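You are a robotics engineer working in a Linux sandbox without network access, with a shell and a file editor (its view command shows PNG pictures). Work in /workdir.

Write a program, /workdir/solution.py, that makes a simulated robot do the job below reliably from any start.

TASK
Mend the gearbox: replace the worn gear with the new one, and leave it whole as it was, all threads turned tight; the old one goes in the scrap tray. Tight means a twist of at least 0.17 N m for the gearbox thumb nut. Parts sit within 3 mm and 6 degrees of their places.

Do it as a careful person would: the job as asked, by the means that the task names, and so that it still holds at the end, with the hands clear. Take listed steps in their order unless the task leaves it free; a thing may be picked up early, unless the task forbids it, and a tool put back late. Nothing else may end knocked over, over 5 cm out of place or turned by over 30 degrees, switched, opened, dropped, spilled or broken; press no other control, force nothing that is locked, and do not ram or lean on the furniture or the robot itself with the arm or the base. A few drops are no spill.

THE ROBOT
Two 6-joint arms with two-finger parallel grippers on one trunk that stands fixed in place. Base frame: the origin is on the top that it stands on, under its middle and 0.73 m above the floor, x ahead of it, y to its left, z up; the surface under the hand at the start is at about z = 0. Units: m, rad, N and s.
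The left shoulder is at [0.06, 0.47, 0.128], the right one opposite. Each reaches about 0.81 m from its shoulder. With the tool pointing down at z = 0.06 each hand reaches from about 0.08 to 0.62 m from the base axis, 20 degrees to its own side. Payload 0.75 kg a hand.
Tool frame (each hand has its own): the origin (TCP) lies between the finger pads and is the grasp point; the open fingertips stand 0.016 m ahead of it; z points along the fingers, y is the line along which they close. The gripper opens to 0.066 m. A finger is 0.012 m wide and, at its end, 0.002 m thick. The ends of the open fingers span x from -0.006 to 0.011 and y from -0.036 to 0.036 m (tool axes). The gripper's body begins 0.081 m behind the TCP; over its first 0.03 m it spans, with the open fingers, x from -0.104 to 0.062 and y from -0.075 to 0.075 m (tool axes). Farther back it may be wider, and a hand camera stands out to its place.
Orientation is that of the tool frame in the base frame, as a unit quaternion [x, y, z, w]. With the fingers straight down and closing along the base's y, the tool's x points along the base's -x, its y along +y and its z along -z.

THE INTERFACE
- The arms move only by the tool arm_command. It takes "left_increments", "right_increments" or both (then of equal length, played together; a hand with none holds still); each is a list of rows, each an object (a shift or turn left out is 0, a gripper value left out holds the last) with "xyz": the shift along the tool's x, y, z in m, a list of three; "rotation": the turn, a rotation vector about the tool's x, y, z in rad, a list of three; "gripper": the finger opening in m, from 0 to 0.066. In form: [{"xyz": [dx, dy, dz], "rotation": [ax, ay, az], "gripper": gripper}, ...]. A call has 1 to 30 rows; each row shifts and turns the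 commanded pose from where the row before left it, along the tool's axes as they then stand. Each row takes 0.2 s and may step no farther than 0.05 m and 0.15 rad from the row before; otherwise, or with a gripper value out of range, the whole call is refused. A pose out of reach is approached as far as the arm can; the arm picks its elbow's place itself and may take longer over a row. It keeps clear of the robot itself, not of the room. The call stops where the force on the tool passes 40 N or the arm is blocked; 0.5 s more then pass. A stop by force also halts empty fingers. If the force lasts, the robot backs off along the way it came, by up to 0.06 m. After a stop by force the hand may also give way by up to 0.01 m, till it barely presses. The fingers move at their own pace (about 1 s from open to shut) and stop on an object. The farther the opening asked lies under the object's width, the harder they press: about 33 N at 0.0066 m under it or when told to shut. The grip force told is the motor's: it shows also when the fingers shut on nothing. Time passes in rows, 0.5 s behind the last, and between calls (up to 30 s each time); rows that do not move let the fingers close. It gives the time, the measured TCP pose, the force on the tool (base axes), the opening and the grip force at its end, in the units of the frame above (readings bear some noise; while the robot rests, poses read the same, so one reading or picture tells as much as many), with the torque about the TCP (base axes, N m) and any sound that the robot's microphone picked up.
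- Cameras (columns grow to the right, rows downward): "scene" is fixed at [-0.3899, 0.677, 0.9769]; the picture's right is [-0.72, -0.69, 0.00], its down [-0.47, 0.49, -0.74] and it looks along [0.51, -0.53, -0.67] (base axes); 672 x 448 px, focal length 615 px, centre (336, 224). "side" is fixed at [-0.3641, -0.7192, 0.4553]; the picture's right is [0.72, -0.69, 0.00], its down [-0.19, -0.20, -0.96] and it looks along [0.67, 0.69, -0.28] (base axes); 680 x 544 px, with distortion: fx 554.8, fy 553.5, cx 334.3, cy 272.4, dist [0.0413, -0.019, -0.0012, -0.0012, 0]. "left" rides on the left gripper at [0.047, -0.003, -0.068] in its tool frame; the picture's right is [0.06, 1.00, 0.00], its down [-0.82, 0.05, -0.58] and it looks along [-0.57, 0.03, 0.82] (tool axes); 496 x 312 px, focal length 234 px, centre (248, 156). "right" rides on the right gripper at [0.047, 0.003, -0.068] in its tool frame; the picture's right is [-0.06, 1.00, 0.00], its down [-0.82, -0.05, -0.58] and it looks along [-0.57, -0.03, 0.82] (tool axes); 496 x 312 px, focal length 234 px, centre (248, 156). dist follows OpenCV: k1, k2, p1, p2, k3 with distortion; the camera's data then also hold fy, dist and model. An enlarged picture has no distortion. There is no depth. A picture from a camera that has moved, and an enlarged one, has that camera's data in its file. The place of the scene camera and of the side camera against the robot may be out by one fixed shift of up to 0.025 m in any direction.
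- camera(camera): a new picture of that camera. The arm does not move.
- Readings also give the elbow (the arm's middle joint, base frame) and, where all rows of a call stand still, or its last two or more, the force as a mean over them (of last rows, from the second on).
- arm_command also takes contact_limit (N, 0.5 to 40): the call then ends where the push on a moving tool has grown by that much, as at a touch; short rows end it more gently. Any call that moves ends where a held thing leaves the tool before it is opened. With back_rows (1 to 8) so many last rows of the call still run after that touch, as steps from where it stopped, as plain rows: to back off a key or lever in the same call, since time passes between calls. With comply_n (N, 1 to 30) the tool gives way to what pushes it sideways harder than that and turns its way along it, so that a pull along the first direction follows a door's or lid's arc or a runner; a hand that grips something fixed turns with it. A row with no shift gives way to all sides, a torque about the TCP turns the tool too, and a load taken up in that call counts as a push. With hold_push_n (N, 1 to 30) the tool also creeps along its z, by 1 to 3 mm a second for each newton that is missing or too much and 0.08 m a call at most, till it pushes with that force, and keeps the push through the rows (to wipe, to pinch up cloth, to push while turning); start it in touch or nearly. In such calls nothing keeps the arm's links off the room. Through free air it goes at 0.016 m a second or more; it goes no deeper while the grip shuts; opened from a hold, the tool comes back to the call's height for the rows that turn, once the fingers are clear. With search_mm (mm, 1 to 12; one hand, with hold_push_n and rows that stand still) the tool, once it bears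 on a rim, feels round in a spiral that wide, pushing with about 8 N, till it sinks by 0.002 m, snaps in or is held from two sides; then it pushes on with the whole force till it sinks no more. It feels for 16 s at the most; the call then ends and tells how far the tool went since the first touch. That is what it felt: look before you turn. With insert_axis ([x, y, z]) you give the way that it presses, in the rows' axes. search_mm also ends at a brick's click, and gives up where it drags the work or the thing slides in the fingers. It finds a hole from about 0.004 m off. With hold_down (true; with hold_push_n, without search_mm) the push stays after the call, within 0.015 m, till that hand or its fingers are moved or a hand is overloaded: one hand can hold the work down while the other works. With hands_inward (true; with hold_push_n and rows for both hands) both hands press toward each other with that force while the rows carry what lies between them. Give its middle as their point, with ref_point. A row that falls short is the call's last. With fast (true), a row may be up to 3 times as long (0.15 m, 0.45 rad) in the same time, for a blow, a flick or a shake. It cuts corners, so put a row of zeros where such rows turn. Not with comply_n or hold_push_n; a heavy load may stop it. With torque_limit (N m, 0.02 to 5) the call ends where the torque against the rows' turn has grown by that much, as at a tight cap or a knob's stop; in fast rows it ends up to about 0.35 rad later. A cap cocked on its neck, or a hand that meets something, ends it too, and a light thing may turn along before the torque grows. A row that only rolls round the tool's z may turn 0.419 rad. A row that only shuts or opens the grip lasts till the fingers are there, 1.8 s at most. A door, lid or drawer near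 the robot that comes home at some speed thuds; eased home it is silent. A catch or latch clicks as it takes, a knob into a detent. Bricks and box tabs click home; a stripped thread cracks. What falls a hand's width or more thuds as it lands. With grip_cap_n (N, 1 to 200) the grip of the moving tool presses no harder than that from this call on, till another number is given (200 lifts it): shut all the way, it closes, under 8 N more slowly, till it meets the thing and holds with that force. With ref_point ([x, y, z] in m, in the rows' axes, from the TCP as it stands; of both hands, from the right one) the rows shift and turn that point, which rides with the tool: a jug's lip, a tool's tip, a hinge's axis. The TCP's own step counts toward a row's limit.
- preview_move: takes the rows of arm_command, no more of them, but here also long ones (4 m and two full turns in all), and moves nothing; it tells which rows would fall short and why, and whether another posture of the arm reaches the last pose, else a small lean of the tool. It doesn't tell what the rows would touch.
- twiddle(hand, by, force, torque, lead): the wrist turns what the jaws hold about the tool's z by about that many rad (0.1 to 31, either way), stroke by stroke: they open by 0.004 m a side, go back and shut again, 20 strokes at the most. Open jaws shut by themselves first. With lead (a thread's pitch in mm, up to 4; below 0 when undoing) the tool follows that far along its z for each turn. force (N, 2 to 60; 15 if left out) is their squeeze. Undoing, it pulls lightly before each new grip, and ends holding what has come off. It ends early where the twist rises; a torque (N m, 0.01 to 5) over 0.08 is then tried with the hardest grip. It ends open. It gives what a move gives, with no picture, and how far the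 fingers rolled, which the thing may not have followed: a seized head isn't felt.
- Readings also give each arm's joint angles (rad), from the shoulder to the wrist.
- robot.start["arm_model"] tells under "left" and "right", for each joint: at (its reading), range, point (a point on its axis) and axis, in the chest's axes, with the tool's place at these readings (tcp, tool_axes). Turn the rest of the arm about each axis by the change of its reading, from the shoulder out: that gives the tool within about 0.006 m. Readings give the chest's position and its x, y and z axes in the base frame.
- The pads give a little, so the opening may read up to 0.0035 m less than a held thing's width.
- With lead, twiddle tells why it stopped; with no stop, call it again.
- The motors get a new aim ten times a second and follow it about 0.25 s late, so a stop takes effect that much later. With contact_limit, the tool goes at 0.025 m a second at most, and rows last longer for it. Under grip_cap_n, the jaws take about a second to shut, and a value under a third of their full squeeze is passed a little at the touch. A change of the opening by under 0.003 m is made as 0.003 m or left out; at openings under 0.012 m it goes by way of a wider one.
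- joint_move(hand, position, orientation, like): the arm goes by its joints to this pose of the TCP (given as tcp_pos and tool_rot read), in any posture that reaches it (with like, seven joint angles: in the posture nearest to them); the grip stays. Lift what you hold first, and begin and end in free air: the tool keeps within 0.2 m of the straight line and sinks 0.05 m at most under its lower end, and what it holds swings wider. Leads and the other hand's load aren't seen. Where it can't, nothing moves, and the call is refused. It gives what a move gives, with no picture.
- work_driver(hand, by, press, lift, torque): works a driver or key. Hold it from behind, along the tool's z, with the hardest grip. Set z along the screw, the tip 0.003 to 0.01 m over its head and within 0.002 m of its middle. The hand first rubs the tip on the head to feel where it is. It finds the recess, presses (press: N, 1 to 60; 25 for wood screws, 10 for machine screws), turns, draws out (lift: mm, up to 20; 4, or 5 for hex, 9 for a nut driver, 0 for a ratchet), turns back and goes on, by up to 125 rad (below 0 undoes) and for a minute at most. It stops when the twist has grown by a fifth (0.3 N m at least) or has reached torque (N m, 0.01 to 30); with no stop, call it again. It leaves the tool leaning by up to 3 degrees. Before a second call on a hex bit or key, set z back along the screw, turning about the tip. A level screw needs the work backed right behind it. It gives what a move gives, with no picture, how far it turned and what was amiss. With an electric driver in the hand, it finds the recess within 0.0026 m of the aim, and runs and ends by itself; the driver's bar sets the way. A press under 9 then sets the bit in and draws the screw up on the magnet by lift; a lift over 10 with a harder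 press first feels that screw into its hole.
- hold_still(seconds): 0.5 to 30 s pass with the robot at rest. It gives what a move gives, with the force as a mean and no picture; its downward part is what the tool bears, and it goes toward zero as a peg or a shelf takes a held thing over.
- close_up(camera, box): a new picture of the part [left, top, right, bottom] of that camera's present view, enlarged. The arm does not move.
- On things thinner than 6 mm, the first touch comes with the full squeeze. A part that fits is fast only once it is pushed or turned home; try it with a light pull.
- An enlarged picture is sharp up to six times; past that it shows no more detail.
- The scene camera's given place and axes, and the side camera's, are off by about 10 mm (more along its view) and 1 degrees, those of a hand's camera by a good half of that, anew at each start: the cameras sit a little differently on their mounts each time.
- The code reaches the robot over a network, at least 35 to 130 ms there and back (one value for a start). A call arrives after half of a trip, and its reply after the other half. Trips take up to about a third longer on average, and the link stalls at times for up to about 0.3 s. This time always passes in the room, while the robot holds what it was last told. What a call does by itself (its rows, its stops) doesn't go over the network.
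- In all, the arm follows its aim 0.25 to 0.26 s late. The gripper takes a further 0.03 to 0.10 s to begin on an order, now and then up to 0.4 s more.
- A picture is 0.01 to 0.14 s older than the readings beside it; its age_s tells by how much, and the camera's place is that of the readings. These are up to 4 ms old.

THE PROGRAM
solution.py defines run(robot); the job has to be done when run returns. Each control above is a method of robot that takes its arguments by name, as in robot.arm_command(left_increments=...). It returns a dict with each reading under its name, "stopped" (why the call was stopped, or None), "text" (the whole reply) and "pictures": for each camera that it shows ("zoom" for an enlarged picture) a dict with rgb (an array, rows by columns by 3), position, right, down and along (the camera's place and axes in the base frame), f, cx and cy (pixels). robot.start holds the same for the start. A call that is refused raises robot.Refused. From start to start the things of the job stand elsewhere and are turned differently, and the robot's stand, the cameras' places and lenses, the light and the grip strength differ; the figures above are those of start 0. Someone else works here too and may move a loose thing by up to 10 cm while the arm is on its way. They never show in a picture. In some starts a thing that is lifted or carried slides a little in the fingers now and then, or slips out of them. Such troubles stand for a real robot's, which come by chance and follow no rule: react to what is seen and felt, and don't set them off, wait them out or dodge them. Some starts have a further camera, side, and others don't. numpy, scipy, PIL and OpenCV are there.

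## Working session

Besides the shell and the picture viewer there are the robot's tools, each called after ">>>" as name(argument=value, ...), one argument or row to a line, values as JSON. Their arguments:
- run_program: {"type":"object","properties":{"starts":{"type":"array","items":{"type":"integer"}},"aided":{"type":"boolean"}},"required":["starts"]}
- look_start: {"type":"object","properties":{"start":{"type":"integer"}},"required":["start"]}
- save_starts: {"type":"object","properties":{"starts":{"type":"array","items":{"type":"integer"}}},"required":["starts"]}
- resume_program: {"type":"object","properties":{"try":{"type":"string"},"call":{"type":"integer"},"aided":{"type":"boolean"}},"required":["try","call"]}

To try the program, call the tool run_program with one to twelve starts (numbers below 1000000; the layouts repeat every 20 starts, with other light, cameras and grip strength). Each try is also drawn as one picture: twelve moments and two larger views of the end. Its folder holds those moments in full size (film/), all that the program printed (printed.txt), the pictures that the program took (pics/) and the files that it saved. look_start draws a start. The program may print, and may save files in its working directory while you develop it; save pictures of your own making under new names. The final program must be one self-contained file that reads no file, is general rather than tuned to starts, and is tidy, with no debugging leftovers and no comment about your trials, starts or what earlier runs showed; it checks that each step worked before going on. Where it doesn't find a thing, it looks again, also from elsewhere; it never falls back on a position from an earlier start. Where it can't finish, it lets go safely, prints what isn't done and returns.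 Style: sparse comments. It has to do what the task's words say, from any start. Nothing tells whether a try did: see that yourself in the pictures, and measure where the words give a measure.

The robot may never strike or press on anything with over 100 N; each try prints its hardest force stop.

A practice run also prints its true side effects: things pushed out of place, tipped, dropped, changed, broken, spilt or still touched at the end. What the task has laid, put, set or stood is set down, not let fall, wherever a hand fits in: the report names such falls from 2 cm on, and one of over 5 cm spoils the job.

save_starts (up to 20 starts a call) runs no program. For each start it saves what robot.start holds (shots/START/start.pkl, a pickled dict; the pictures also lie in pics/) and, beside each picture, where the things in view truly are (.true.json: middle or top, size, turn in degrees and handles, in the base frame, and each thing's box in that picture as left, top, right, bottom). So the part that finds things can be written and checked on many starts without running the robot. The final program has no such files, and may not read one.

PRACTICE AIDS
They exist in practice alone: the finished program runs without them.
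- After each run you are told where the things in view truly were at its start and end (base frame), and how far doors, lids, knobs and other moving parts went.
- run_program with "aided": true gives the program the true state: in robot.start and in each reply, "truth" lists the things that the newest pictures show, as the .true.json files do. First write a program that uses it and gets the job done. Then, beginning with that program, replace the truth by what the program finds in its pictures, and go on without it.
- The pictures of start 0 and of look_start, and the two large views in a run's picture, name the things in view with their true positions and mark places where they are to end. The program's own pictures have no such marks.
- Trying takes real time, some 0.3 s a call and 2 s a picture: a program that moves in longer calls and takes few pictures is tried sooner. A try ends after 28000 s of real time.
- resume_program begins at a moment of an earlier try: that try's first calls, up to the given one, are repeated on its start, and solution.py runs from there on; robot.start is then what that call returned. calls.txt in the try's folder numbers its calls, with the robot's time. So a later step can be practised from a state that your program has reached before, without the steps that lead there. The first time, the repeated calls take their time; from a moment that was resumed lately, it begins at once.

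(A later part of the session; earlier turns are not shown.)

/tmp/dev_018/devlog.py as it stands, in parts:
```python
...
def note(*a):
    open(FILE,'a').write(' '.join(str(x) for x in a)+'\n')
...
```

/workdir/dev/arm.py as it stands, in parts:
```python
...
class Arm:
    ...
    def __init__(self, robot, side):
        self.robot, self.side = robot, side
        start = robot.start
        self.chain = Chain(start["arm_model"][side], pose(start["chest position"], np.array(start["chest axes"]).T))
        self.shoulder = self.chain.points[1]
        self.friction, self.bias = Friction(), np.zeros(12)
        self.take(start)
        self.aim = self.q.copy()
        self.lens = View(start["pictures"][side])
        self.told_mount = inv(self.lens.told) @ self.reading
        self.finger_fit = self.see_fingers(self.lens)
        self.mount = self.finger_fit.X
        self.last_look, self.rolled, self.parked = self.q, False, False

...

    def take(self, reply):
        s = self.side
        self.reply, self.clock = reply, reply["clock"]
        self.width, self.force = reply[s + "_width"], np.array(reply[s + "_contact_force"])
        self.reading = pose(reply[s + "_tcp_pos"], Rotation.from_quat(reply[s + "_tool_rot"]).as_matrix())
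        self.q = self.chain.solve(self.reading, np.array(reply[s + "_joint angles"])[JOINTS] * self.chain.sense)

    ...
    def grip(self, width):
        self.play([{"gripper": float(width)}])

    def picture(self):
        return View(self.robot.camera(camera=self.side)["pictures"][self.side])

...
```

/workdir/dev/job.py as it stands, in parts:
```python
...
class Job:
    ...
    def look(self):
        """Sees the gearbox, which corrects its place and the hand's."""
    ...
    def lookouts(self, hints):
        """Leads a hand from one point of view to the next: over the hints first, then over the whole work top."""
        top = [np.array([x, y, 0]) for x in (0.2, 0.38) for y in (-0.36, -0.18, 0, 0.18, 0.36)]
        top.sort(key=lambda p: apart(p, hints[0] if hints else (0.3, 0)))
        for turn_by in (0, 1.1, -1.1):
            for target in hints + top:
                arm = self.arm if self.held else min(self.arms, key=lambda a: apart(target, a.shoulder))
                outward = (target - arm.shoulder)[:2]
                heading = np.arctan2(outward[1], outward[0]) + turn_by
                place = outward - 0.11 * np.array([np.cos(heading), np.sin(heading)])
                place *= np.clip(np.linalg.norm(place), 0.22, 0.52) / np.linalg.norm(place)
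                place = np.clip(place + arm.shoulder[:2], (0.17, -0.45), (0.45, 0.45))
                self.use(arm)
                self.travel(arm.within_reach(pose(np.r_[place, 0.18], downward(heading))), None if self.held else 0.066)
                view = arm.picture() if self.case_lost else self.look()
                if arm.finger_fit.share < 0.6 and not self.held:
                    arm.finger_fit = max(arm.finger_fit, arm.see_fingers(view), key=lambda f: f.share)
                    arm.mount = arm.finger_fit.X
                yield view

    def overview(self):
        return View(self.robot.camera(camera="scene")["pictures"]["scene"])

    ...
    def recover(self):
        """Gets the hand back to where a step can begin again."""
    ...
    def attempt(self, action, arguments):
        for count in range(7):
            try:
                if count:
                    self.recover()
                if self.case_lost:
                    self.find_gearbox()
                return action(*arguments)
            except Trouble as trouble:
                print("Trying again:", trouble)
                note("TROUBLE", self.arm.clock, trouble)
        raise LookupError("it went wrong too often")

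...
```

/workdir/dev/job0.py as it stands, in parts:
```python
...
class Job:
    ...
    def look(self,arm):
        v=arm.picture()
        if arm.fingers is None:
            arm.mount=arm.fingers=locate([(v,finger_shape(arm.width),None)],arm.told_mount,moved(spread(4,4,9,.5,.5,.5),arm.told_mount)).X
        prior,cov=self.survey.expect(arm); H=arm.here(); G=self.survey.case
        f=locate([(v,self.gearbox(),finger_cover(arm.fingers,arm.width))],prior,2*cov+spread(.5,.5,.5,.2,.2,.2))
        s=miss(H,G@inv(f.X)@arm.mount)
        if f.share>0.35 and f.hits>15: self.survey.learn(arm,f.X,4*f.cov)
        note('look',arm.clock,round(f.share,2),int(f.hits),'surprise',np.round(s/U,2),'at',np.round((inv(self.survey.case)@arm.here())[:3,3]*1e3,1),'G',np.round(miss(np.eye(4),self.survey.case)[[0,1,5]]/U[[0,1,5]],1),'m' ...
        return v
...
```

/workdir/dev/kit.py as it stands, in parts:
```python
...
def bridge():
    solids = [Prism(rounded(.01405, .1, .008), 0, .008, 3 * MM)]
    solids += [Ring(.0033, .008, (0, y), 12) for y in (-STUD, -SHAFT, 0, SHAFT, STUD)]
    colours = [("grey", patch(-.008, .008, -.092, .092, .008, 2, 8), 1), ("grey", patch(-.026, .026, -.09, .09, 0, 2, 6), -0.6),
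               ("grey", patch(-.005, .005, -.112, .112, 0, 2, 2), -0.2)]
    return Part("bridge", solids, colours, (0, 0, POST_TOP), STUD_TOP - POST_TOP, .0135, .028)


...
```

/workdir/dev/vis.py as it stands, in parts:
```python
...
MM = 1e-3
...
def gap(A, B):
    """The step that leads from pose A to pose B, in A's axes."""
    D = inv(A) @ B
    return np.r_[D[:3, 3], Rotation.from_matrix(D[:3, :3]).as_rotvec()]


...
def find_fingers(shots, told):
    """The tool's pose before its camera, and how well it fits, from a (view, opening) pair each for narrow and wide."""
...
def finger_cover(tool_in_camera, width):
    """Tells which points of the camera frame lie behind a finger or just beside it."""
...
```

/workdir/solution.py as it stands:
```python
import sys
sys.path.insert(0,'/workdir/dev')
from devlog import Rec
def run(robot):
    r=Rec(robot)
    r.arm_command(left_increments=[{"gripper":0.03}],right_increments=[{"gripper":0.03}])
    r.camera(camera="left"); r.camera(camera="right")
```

```bash
cd /workdir; cp -r dev /tmp/dev_020; python3 - <<'E'
s=open('dev/arm.py').read()
old=s[s.index("        self.finger_fit = self.see_fingers(self.lens)"):s.index("    def take(self, reply):")]
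new='''        self.fingers, self.mount, self.sureness = self.told_mount, self.told_mount, 0
        self.last_look, self.rolled, self.parked = self.q, False, False

    def see_fingers(self):
        """Sees where the fingers truly are before the hand's camera."""
        shots = []
        for width in (0.03, 0.066):
            self.grip(width)
            shots.append((self.picture(), self.width))
        X, share = find_fingers(shots, self.told_mount)
        note("FINGERS", self.side, round(share, 2), np.round(gap(self.told_mount, X)[:3] * 1e3, 1))
        if share > self.sureness:
            if not self.sureness or np.linalg.norm(gap(self.fingers, X)[:3]) > 2 * MM:
                self.fingers = self.mount = X
            self.sureness = share

    def cover(self):
        return finger_cover(self.fingers, self.width)

'''
s=s.replace(old,new)
open('dev/arm.py','w').write(s)
s=open('dev/job.py').read()
old=s[s.index("                view = arm.picture() if self.case_lost else self.look()"):s.index("    def overview(self):")]
new='''                if arm.sureness < 0.8 and not self.held:
                    arm.see_fingers()
                yield arm.picture() if self.case_lost else self.look()

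'''
s=s.replace(old,new)
s=s.replace('''                if count:
                    self.recover()
''','''                if count:
                    self.recover()
                for arm in self.arms:
                    if not arm.sureness:
                        arm.see_fingers()
''')
open('dev/job.py','w').write(s)
for f in ('dev/devlog.py',):
    s=open(f).read().replace('arm.finger_fit.X','arm.fingers'); open(f,'w').write(s)
E
grep -n finger_fit dev/*.py | cut -c1-100; cat dev/mock.py | head -70; cat dev/summ.py
python3 - <<'E'
# settle sequences: attempts, and runs without progress
import glob,re,numpy as np,collections
C=collections.Counter(); worst=[]
for p in glob.glob('/workdir/runs/01[89]*/log.txt'):
    seq=[]
    for l in open(p):
        if 'settle' in l: seq.append(np.array(l.split('[')[1].split(']')[0].split(),float))
        elif 'went' in l and ' 3 [' in l: pass
        else:
            if seq:
                C[len(seq)]+=1
                if len(seq)>6: worst.append((p[14:26],np.array(seq)[:,:3].tolist()))
            seq=[]
print(sorted(C.items()))
for w in worst[:14]: print(w)
E
```

```text
dev/fcheck.py:17:    a=Arm(R,side); print(run,side,a.finger_fit.share,gap(a.told_mount,a.finger_fit.
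dev/fcheck.py:18:    ims.append(over(a.lens,a.finger_fit.X,a.width,run))
dev/ftest.py:12:        print(p[14:26],side,'%.2f'%sh,gap(a.told_mount,X)/U,'old',gap(a.told_mount,a
"""Kinematic stand-in for logic, reach and clearance checks."""
import sys,pickle,json,os; sys.path.insert(0,'/workdir/dev')
import devlog; devlog.show=lambda *a,**k:None; devlog.checkpoint=lambda j,i,n='':devlog.note('=== STEP',n,j.robot.t)
import job as JM, arm as AM
from job import *
class Mock:
    Refused=Exception
    def __init__(s,n):
        s.start=pickle.load(open(f'/workdir/shots/{n}/start.pkl','rb')); s.state={k:v for k,v in s.start.items() if k!='pictures'}; s.t=0; s.pics=0; s.calls=0
        s.C={h:pose(s.start[h+'_tcp_pos'],Rotation.from_quat(s.start[h+'_tool_rot']).as_matrix()) for h in('left','right')}
        s.truth={o['name']:o for o in json.load(open(f'/workdir/shots/{n}/pics/000_scene.true.json'))['things']}
        s.q=None; s.worst=[]; s.nut={}; s.minroom=(1,''); s.far=0
    def arm_command(s,torque_limit=None,**k):
        (key,rows),=k.items(); h=key.split('_')[0]; J=s.job; a=[x for x in J.arms if x.side==h][0]; q=a.q.copy(); stop=None; s.calls+=1
        assert 1<=len(rows)<=30
        for r in rows:
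            x=np.r_[r.get('xyz',[0,0,0]),r.get('rotation',[0,0,0])].astype(float)
            assert np.linalg.norm(x[:3])<=.05 and np.linalg.norm(x[3:])<=(.419 if not x[:5].any() else .15),x
            s.C[h]=s.C[h]@step(x); q0=q; q=a.chain.solve(s.C[h],q); T=a.chain.forward(q)[0]; e=np.abs(miss(T,s.C[h])).max(); s.t+=.2
            if e>2e-3: s.worst.append((round(s.t),round(e,3),np.round(T[:3,3],3)))
            s.far=max(s.far,apart(T[:3,3],a.shoulder))
            if 'gripper' in r:
                w=r['gripper']
                if w==0:
                    p=min((p for p in J.parts if p is not J.tray and not p.lost),key=lambda p:np.linalg.norm(apply(J.where(p),UP*p.grip)-T[:3,3])); w=p.width-.001; s.gripped=p
                else: s.gripped=None
                if len(r)==1: s.t+=.6
                s.state[h+'_width']=w
            p=getattr(s,'gripped',None)
            if p in J.nuts and not x[:5].any() and T[2,3]<.108:
                s.nut[p]=s.nut.get(p,0)+(q[5]-q0[5])/6.283*MM; s.nut[p]=min(s.nut[p],THREAD+1e-5)
                if torque_limit and s.nut[p]<0: stop='torque'; break
            if J.survey.case is not None:
                near=min((p for p in J.parts if not p.lost and p is not J.tray),key=lambda p:np.linalg.norm(J.where(p)[:3,3]-T[:3,3]))
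                if apart(T[:3,3],J.survey.case[:3,3])>.1 or T[2,3]>.125:
                  if not near.mounted or T[2,3]>.125:
                    d=room(J.obstacles(J.held or near,J.tray),apply(T,hand_points(s.state[h+'_width'])))
                    if d<s.minroom[0]: s.minroom=(round(d,4),round(s.t),np.round(T[:3,3],3))
        s.t+=.6
        j=np.zeros(7); j[JOINTS]=q*a.chain.sense
        s.state.update({h+'_tcp_pos':T[:3,3],h+'_tool_rot':Rotation.from_matrix(T[:3,:3]).as_quat(),h+'_joint angles':j,'stopped':stop,'clock':round(s.t,1),h+'_moment':[0,0,-s.nut.get(p,0)/MM*6.283*.5 if p in J.nuts else 0]})
        return dict(s.state)
class MJob(Job):
    def look(s): s.robot.pics+=1
    def see(s,part,guess,cov,view=None):
        s.robot.pics+=view is None and bool(part.teeth or not(s.held is part or part.mounted))
        if part in s.nuts and cov[0,0]<(.5*MM)**2 and cov[2,2]>(2*MM)**2:
            h=s.robot.nut[part]; return s.seat(part,h+(.004 if h>THREAD else 0))
        return guess
    def overview(s): return None
    def find_gearbox(s):
        g=np.array(s.robot.truth['bearing bridge']['centre'])*[1,1,0]; s.survey.case=pose(g)
        next(s.lookouts([g])); s.survey.restart(pose(g)); s.case_lost=False
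    def hunt(s,part):
        if part is s.tray: T=s.survey.case@pose((0,.178,.009))
        else: o=s.robot.truth['new gear']; T=pose(np.array(o['centre'])-[0,0,.0095],turn([o['tilt']*DEG,0,0]))
        next(s.lookouts([T[:3,3]])); part.pose,part.lost=T,False
    def lay(s,T):
        s.robot.laid.append('%s:%s(%d,%d)'%(s.arm.side[0],s.held.name.split()[0],*((inv(s.survey.case)@T)[:2,3]*1e3))); Job.lay(s,T)
AM.PLAY[:]=1e-5
Arm.picture=lambda s:None
if __name__=='__main__':
    os.chdir('/tmp')
    for n in map(int,sys.argv[1:]) if sys.argv[1:] else range(20):
        open('log.txt','w'); r=Mock(n); r.laid=[]; J=r.job=MJob(r); J.work()
        print(n,'t',round(r.t),'calls',r.calls,'pics',r.pics,'far %.3f'%r.far,'room',r.minroom,'short',r.worst[:2],' '.join(r.laid))
"""summary of a batch: python3 dev/summ.py 018"""
import sys,glob,re
for d in sorted(glob.glob('/workdir/runs/%s_*'%sys.argv[1])):
    try: L=open(d+'/log.txt').read().split('\n')
    except FileNotFoundError: continue
    steps=[l for l in L if l.startswith('=== STEP')]
    print('##',d.split('/')[-1],' '.join(l.split('clock')[1].split()[0].split('.')[0] for l in steps))
    step=0
    for l in L:
        if l.startswith('=== STEP'): step=l.split()[2]
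        if re.match(r'TROUBLE|UNMEAS|HOLD|SEAT|ENTER|PULL|LAY|NUT|SCRAP|TIGHTEN|    STOP',l):
            w=re.sub(r' +',' ',l); n=[float(x) for x in re.findall(r'-?\d+\.?\d*(?:e-?\d+)?',l)]
            odd=True
            if l.startswith('HOLD'): odd=max(map(abs,n[:3]))>1.5 or n[3]>3
            if l.startswith('SEAT'): odd=max(map(abs,n[:3]))>1.5 or n[3]>1.5
            if l.startswith('ENTER'): odd=n[0]>(31 if 'gear' in l else 11 if 'bridge' in l else 6.5)
            if l.startswith('PULL'): odd='None' in l or (n[1]>6)!=(n[2]>7.55)
            if l.startswith('LAY'): odd=abs(n[4])>2.5
            if l.startswith('NUT'): odd='None' in l or (len(n)>1 and abs(n[0]-n[1])>1.2)
            if l.startswith('SCRAP'): odd=max(map(abs,n[:2]))>6
            if 'STOP' in l: odd='torque' not in l
            if odd: print('  ',step,w[:150])
[(1, 228), (2, 269), (3, 210), (4, 132), (5, 78), (6, 111), (7, 13), (8, 7), (10, 1), (11, 1)]
('019_start94/', [[-1.4, -0.8, -6.4], [0.4, -1.1, -2.0], [-0.4, -0.6, -1.8], [-0.3, -0.6, -2.1], [-0.4, -0.7, -1.8], [-0.4, -0.8, -1.8], [-0.5, -0.8, -1.8]])
('019_start94/', [[0.7, 0.2, 2.6], [-1.3, 0.0, -0.2], [-0.0, -0.6, 1.2], [-0.6, 0.5, 1.4], [-0.3, 0.7, 0.6], [-0.3, 0.6, 0.5], [1.0, -0.2, 0.6], [0.0, 0.2, 0.4]])
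('019_start107', [[-1.2, -0.3, 2.0], [-0.7, 1.0, -1.5], [0.5, 0.2, 0.4], [-1.5, 0.3, 0.4], [0.6, -0.7, -0.2], [-1.2, 1.8, 0.1], [-0.3, 0.3, -0.3]])
('019_start84/', [[0.9, -0.5, -0.1], [-0.3, -1.2, 2.0], [0.9, -0.1, -0.3], [0.4, -0.5, -0.3], [0.8, -0.5, -0.3], [0.9, -0.4, -0.5], [0.1, 0.6, -0.2]])
('019_start98/', [[-0.6, -0.5, -6.0], [0.4, -0.7, -1.9], [-0.6, -1.0, -1.7], [-0.5, -0.9, -1.7], [-0.4, -0.9, -1.7], [-0.2, -0.6, -1.7], [-0.2, -0.5, -1.7]])
('019_start102', [[-1.0, 0.3, -0.3], [-0.9, 0.3, 0.2], [-1.0, 0.5, 0.1], [-1.0, -0.8, 0.0], [0.3, 1.0, -0.2], [-1.7, 0.1, -0.1], [-0.2, 1.2, -0.1], [0.2, -0.2, -0.2]])
('019_start102', [[-1.6, -1.7, -6.0], [-0.5, -0.4, -1.7], [-0.8, -0.1, -1.8], [-0.9, -0.1, -1.7], [-1.0, -0.3, -1.8], [-1.1, -0.4, -1.6], [-1.0, -0.4, -1.6]])
('019_start93/', [[0.1, 0.2, -4.8], [-0.7, -0.7, 1.0], [-0.7, 1.0, -0.7], [0.3, -1.7, 1.1], [-0.8, 1.3, 0.2], [-0.8, 1.1, 0.3], [0.3, -0.1, 0.1]])
('019_start93/', [[-0.1, -0.5, -1.3], [-0.5, 0.1, -0.9], [0.4, -0.3, 0.3], [-1.2, -0.2, -1.4], [-0.5, -1.3, -1.7], [-0.3, -1.2, -1.5], [0.3, -0.0, -0.3]])
('019_start97/', [[-2.9, -0.6, -6.3], [-1.9, 0.5, 0.5], [-2.3, -0.0, -0.7], [-1.4, 2.9, -4.1], [-0.4, 0.3, 2.3], [-0.4, -0.4, 1.7], [-0.1, 0.3, 0.9]])
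('019_start97/', [[-1.1, 1.6, 3.4], [-0.8, -0.7, 3.0], [1.3, 0.3, 2.2], [0.3, 0.4, 1.6], [-0.8, -1.5, -2.3], [-1.3, -1.9, -4.5], [-0.3, -0.2, -0.5]])
('019_start97/', [[2.3, 0.9, -7.8], [-1.2, 1.1, -1.7], [0.2, 0.8, -3.0], [1.3, -2.1, 3.2], [1.4, -0.3, 0.8], [0.2, -1.0, 1.8], [1.2, -0.4, 0.1], [0.2, -1.1, -0.1]])
('019_start97/', [[-0.5, -2.0, 0.3], [-1.6, 0.4, -1.5], [-0.5, 0.5, 0.5], [-0.7, 0.6, 0.1], [-0.4, 0.9, 0.1], [0.5, -0.4, -0.9], [-0.7, 0.4, -0.9], [0.5, 0.0, 1.3]])
('019_start97/', [[-0.3, 5.2, -1.6], [-0.2, 1.1, -1.6], [1.5, -1.9, 1.3], [0.6, -0.5, 0.7], [1.3, -1.6, 0.4], [0.0, 1.0, -3.0], [0.1, -0.6, 4.9], [0.8, -0.4, 3.3], [0.9, -0.4, -0.3], [1.2, -0.5, 0.5], [0.2, -0.9, 0.3]])
```

```bash
cd /workdir; python3 - <<'E'
import glob,re,numpy as np,collections
C=collections.defaultdict(list)
for p in glob.glob('/workdir/runs/019*/log.txt'):
    seq=[]; step=''
    for l in open(p):
        if l.startswith('=== STEP'): step=l.split()[2]
        if 'settle' in l: seq.append(np.array(l.split('[')[1].split(']')[0].split(),float))
        elif 'went' in l and ' 3 [' in l: pass
        else:
            if seq: C[(int(step),' '.join(l.split()[:2]) if l.startswith('GRIP') else l.split()[0])].append((len(seq),seq[-1][2]))
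            seq=[]
for k,v in sorted(C.items()):
    v=np.array(v); print(k,len(v),'tries %.1f max %d'%(v[:,0].mean(),v[:,0].max()),'last dz %.1f sd %.1f'%(v[:,1].mean(),v[:,1].std()))
E
grep -B16 -A3 "GRIP bridge" runs/019_start98/log.txt | tail -22 | cut -c1-200
```

```text
(1, 'STROKE') 85 tries 2.3 max 8 last dz 0.4 sd 0.8
(1, 'went') 12 tries 3.1 max 5 last dz 0.5 sd 1.3
(2, 'STROKE') 84 tries 2.2 max 6 last dz 0.2 sd 0.7
(2, 'went') 12 tries 2.6 max 4 last dz 0.3 sd 0.8
(3, 'GRIP bridge') 12 tries 3.2 max 5 last dz 0.0 sd 0.6
(4, 'GRIP middle') 12 tries 2.6 max 4 last dz -0.2 sd 0.6
(5, 'GRIP worn') 13 tries 3.9 max 7 last dz -0.0 sd 0.6
(6, 'GRIP new') 14 tries 3.2 max 6 last dz -0.3 sd 0.6
(6, 'look') 3 tries 3.7 max 4 last dz 0.5 sd 0.9
(6, 'went') 13 tries 3.7 max 10 last dz 0.1 sd 0.7
(7, 'GRIP middle') 15 tries 3.2 max 6 last dz -0.2 sd 0.6
(7, 'went') 12 tries 3.7 max 8 last dz -0.3 sd 0.5
(8, 'GRIP bridge') 12 tries 5.8 max 8 last dz -1.4 sd 0.3
(8, 'went') 12 tries 4.8 max 8 last dz -0.0 sd 0.7
(9, 'GRIP thumb') 12 tries 3.7 max 8 last dz -0.1 sd 0.4
(9, 'STOP') 12 tries 2.1 max 6 last dz -0.6 sd 0.7
(9, 'STROKE') 61 tries 2.7 max 7 last dz -0.4 sd 0.9
(9, 'TIGHT') 12 tries 2.2 max 5 last dz -0.1 sd 1.0
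(9, 'look') 1 tries 11.0 max 11 last dz 0.3 sd 0.0
(9, 'went') 13 tries 4.5 max 8 last dz -0.2 sd 0.7
(10, 'GRIP thumb') 12 tries 3.4 max 6 last dz -0.1 sd 0.6
(10, 'STOP') 12 tries 1.9 max 5 last dz -0.8 sd 0.6
(10, 'STROKE') 60 tries 2.5 max 6 last dz -0.5 sd 0.7
(10, 'TIGHT') 12 tries 2.6 max 7 last dz -0.3 sd 0.8
(10, 'look') 1 tries 5.0 max 5 last dz -0.1 sd 0.0
(10, 'went') 12 tries 4.3 max 7 last dz -0.3 sd 0.3
 see  124_bridge r 255.8 0.72 100 col 0.88 moved [ 0.4 -0.2 -0.  -0.  -0.1 -0. ] at [ 322.4 -141.4   28.1] tilt 0.3 [([0.325, -0.144, 0.032], 1)]
--
 see  227_bridge r 395.7 0.72 117 col 0.88 moved [-0.2  1.4 -0.1  0.1 -0.4  0.2] at [ 321.6 -140.6    9.2] tilt 0.4 [([0.325, -0.144, 0.013], 0)]
    went 398.3 7 [   5.    55.7   48.1   -2.3 -101.8   -6.7] short [ 0.2  1.4 -0.4  1.   1.3  3.3] rest [  0.9 -12.   -2.6  -1.8   1.5  -1.8] play [ 2.6 17.8  9.7  1.   6.6  1.5]
 see  229_bridge r 398.3 0.75 123 col 0.88 moved [ 0.4  0.2 -0.5  0.3 -0.3  0.1] at [ 321.3 -141.1    9.6] tilt 0.4 [([0.325, -0.144, 0.013], 0)]
    settle right [-0.6 -0.5 -6.  -0.1  0.1  0.1]
    went 399.8 3 [0. 0. 0. 0. 0. 0.] short [ 0.3  4.4  0.3 -4.8 -1.7 -2.4] rest [  1.1 -11.7  -2.7  -1.4   2.1   0.4] play [ 2.6 18.   9.6  1.   6.5  1. ]
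    settle right [ 0.4 -0.7 -1.9  0.1 -0.4  0. ]
    went 400.9 3 [0. 0. 0. 0. 0. 0.] short [ 0.  -0.5  7.6 -1.1 -8.1 -1.2] rest [ 1.1 -9.9 -2.7 -3.3  0.9 -0.8] play [ 2.6 18.9  9.6  1.   6.6  1. ]
    settle right [-0.6 -1.  -1.7  0.  -0.1 -0.1]
    went 402.1 3 [0. 0. 0. 0. 0. 0.] short [-0.2  2.6  2.7 -1.  -1.3  0.1] rest [ 1.1 -9.9  2.3 -3.6 -2.1 -1.3] play [ 2.6 18.9 10.2  1.1  6.9  1.3]
    settle right [-0.5 -0.9 -1.7 -0.2  0.   0. ]
    went 403.3 3 [0. 0. 0. 0. 0. 0.] short [-0.2  4.3 -0.3 -1.5  2.6 -1.2] rest [ 1.1 -9.9  3.5 -4.  -2.6 -1.2] play [ 2.6 18.9 10.4  1.2  7.   1.2]
    settle right [-0.4 -0.9 -1.7 -0.2  0.  -0.1]
    went 404.4 3 [0. 0. 0. 0. 0. 0.] short [-0.8  5.  -1.4  0.4  2.6 -4.4] rest [ 1.1 -8.   3.5 -4.5 -1.3 -1.2] play [ 2.6 20.  10.4  1.2  8.   1.2]
    settle right [-0.2 -0.6 -1.7 -0.1  0.1 -0.3]
    went 405.6 3 [0. 0. 0. 0. 0. 0.] short [ 0.1  4.6 -0.4 -1.4  0.3 -0.8] rest [ 1.1 -6.4  3.5 -4.4 -0.5 -3. ] play [ 2.6 20.9 10.4  1.2  8.5  1.6]
    settle right [-0.2 -0.5 -1.7 -0.1  0.1  0. ]
GRIP bridge 406.8 0.0274 [-0.5 -0.5 -1.6  1.8 -1.4 -1.3]
    went 408.3 4 [ -0.  -10.5  -7.   -0.3  17.5  -0.6] short [ 0.3 -3.  -6.9  4.1 -0.3  2.2] rest [ 1.1 -5.   3.5 -4.9 -0.5 -3.3] play [ 2.6 21.7 10.4  1.3  8.5  1.6]
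    went 411.5 13 [ 312.3  -45.5 -193.2   -3.8  221.  -315.3] short [ -1.3  -6.5 -15.9   4.5   4.1   4. ] rest [ 1.1 -5.   3.5 -4.9 -0.5 -3.3] play [ 2.6 21.7 10.4  1.3  8.5  1.6]
 look 239 r 411.5 0.92 61 surprise [ 0.1 -0.1 -0.  -0.1 -0.   0. ] at [ -1.2 -21.1 115.8] G [221.3 -61.3  -0.2] m [ 0.8  0.1 -0.1  0.2]
```

```bash
cd /workdir; sed -i 's/STUD_TOP - POST_TOP, .0135, .028/STUD_TOP - POST_TOP, .0153, .028/' dev/kit.py; sed -i 's/^Arm.picture=lambda s:None/Arm.picture=lambda s:None\nArm.see_fingers=lambda s:setattr(s,"sureness",1)/' dev/mock.py; python3 dev/mock.py 0 11 15; python3 dev/build.py dev
```

```text
The gearbox is mended.
0 t 557 calls 228 pics 104 far 0.536 room (np.float64(0.0152), 98, array([0.265, 0.145, 0.024])) short [] l:thumb(90,110) r:thumb(0,-149) l:bridge(150,110) l:middle(90,10) l:worn(0,178) r:new(90,-59)
The gearbox is mended.
11 t 518 calls 218 pics 99 far 0.529 room (np.float64(0.0104), 235, array([0.275, 0.013, 0.036])) short [] r:thumb(-89,90) r:thumb(80,-139) r:bridge(140,30) r:middle(0,-159) r:worn(0,178)
The gearbox is mended.
15 t 573 calls 232 pics 104 far 0.535 room (np.float64(0.0166), 188, array([ 0.325, -0.165,  0.024])) short [] l:thumb(110,120) r:thumb(0,-149) r:bridge(-89,0) r:middle(100,-69) l:worn(0,178) r:new(-159,-39)
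```

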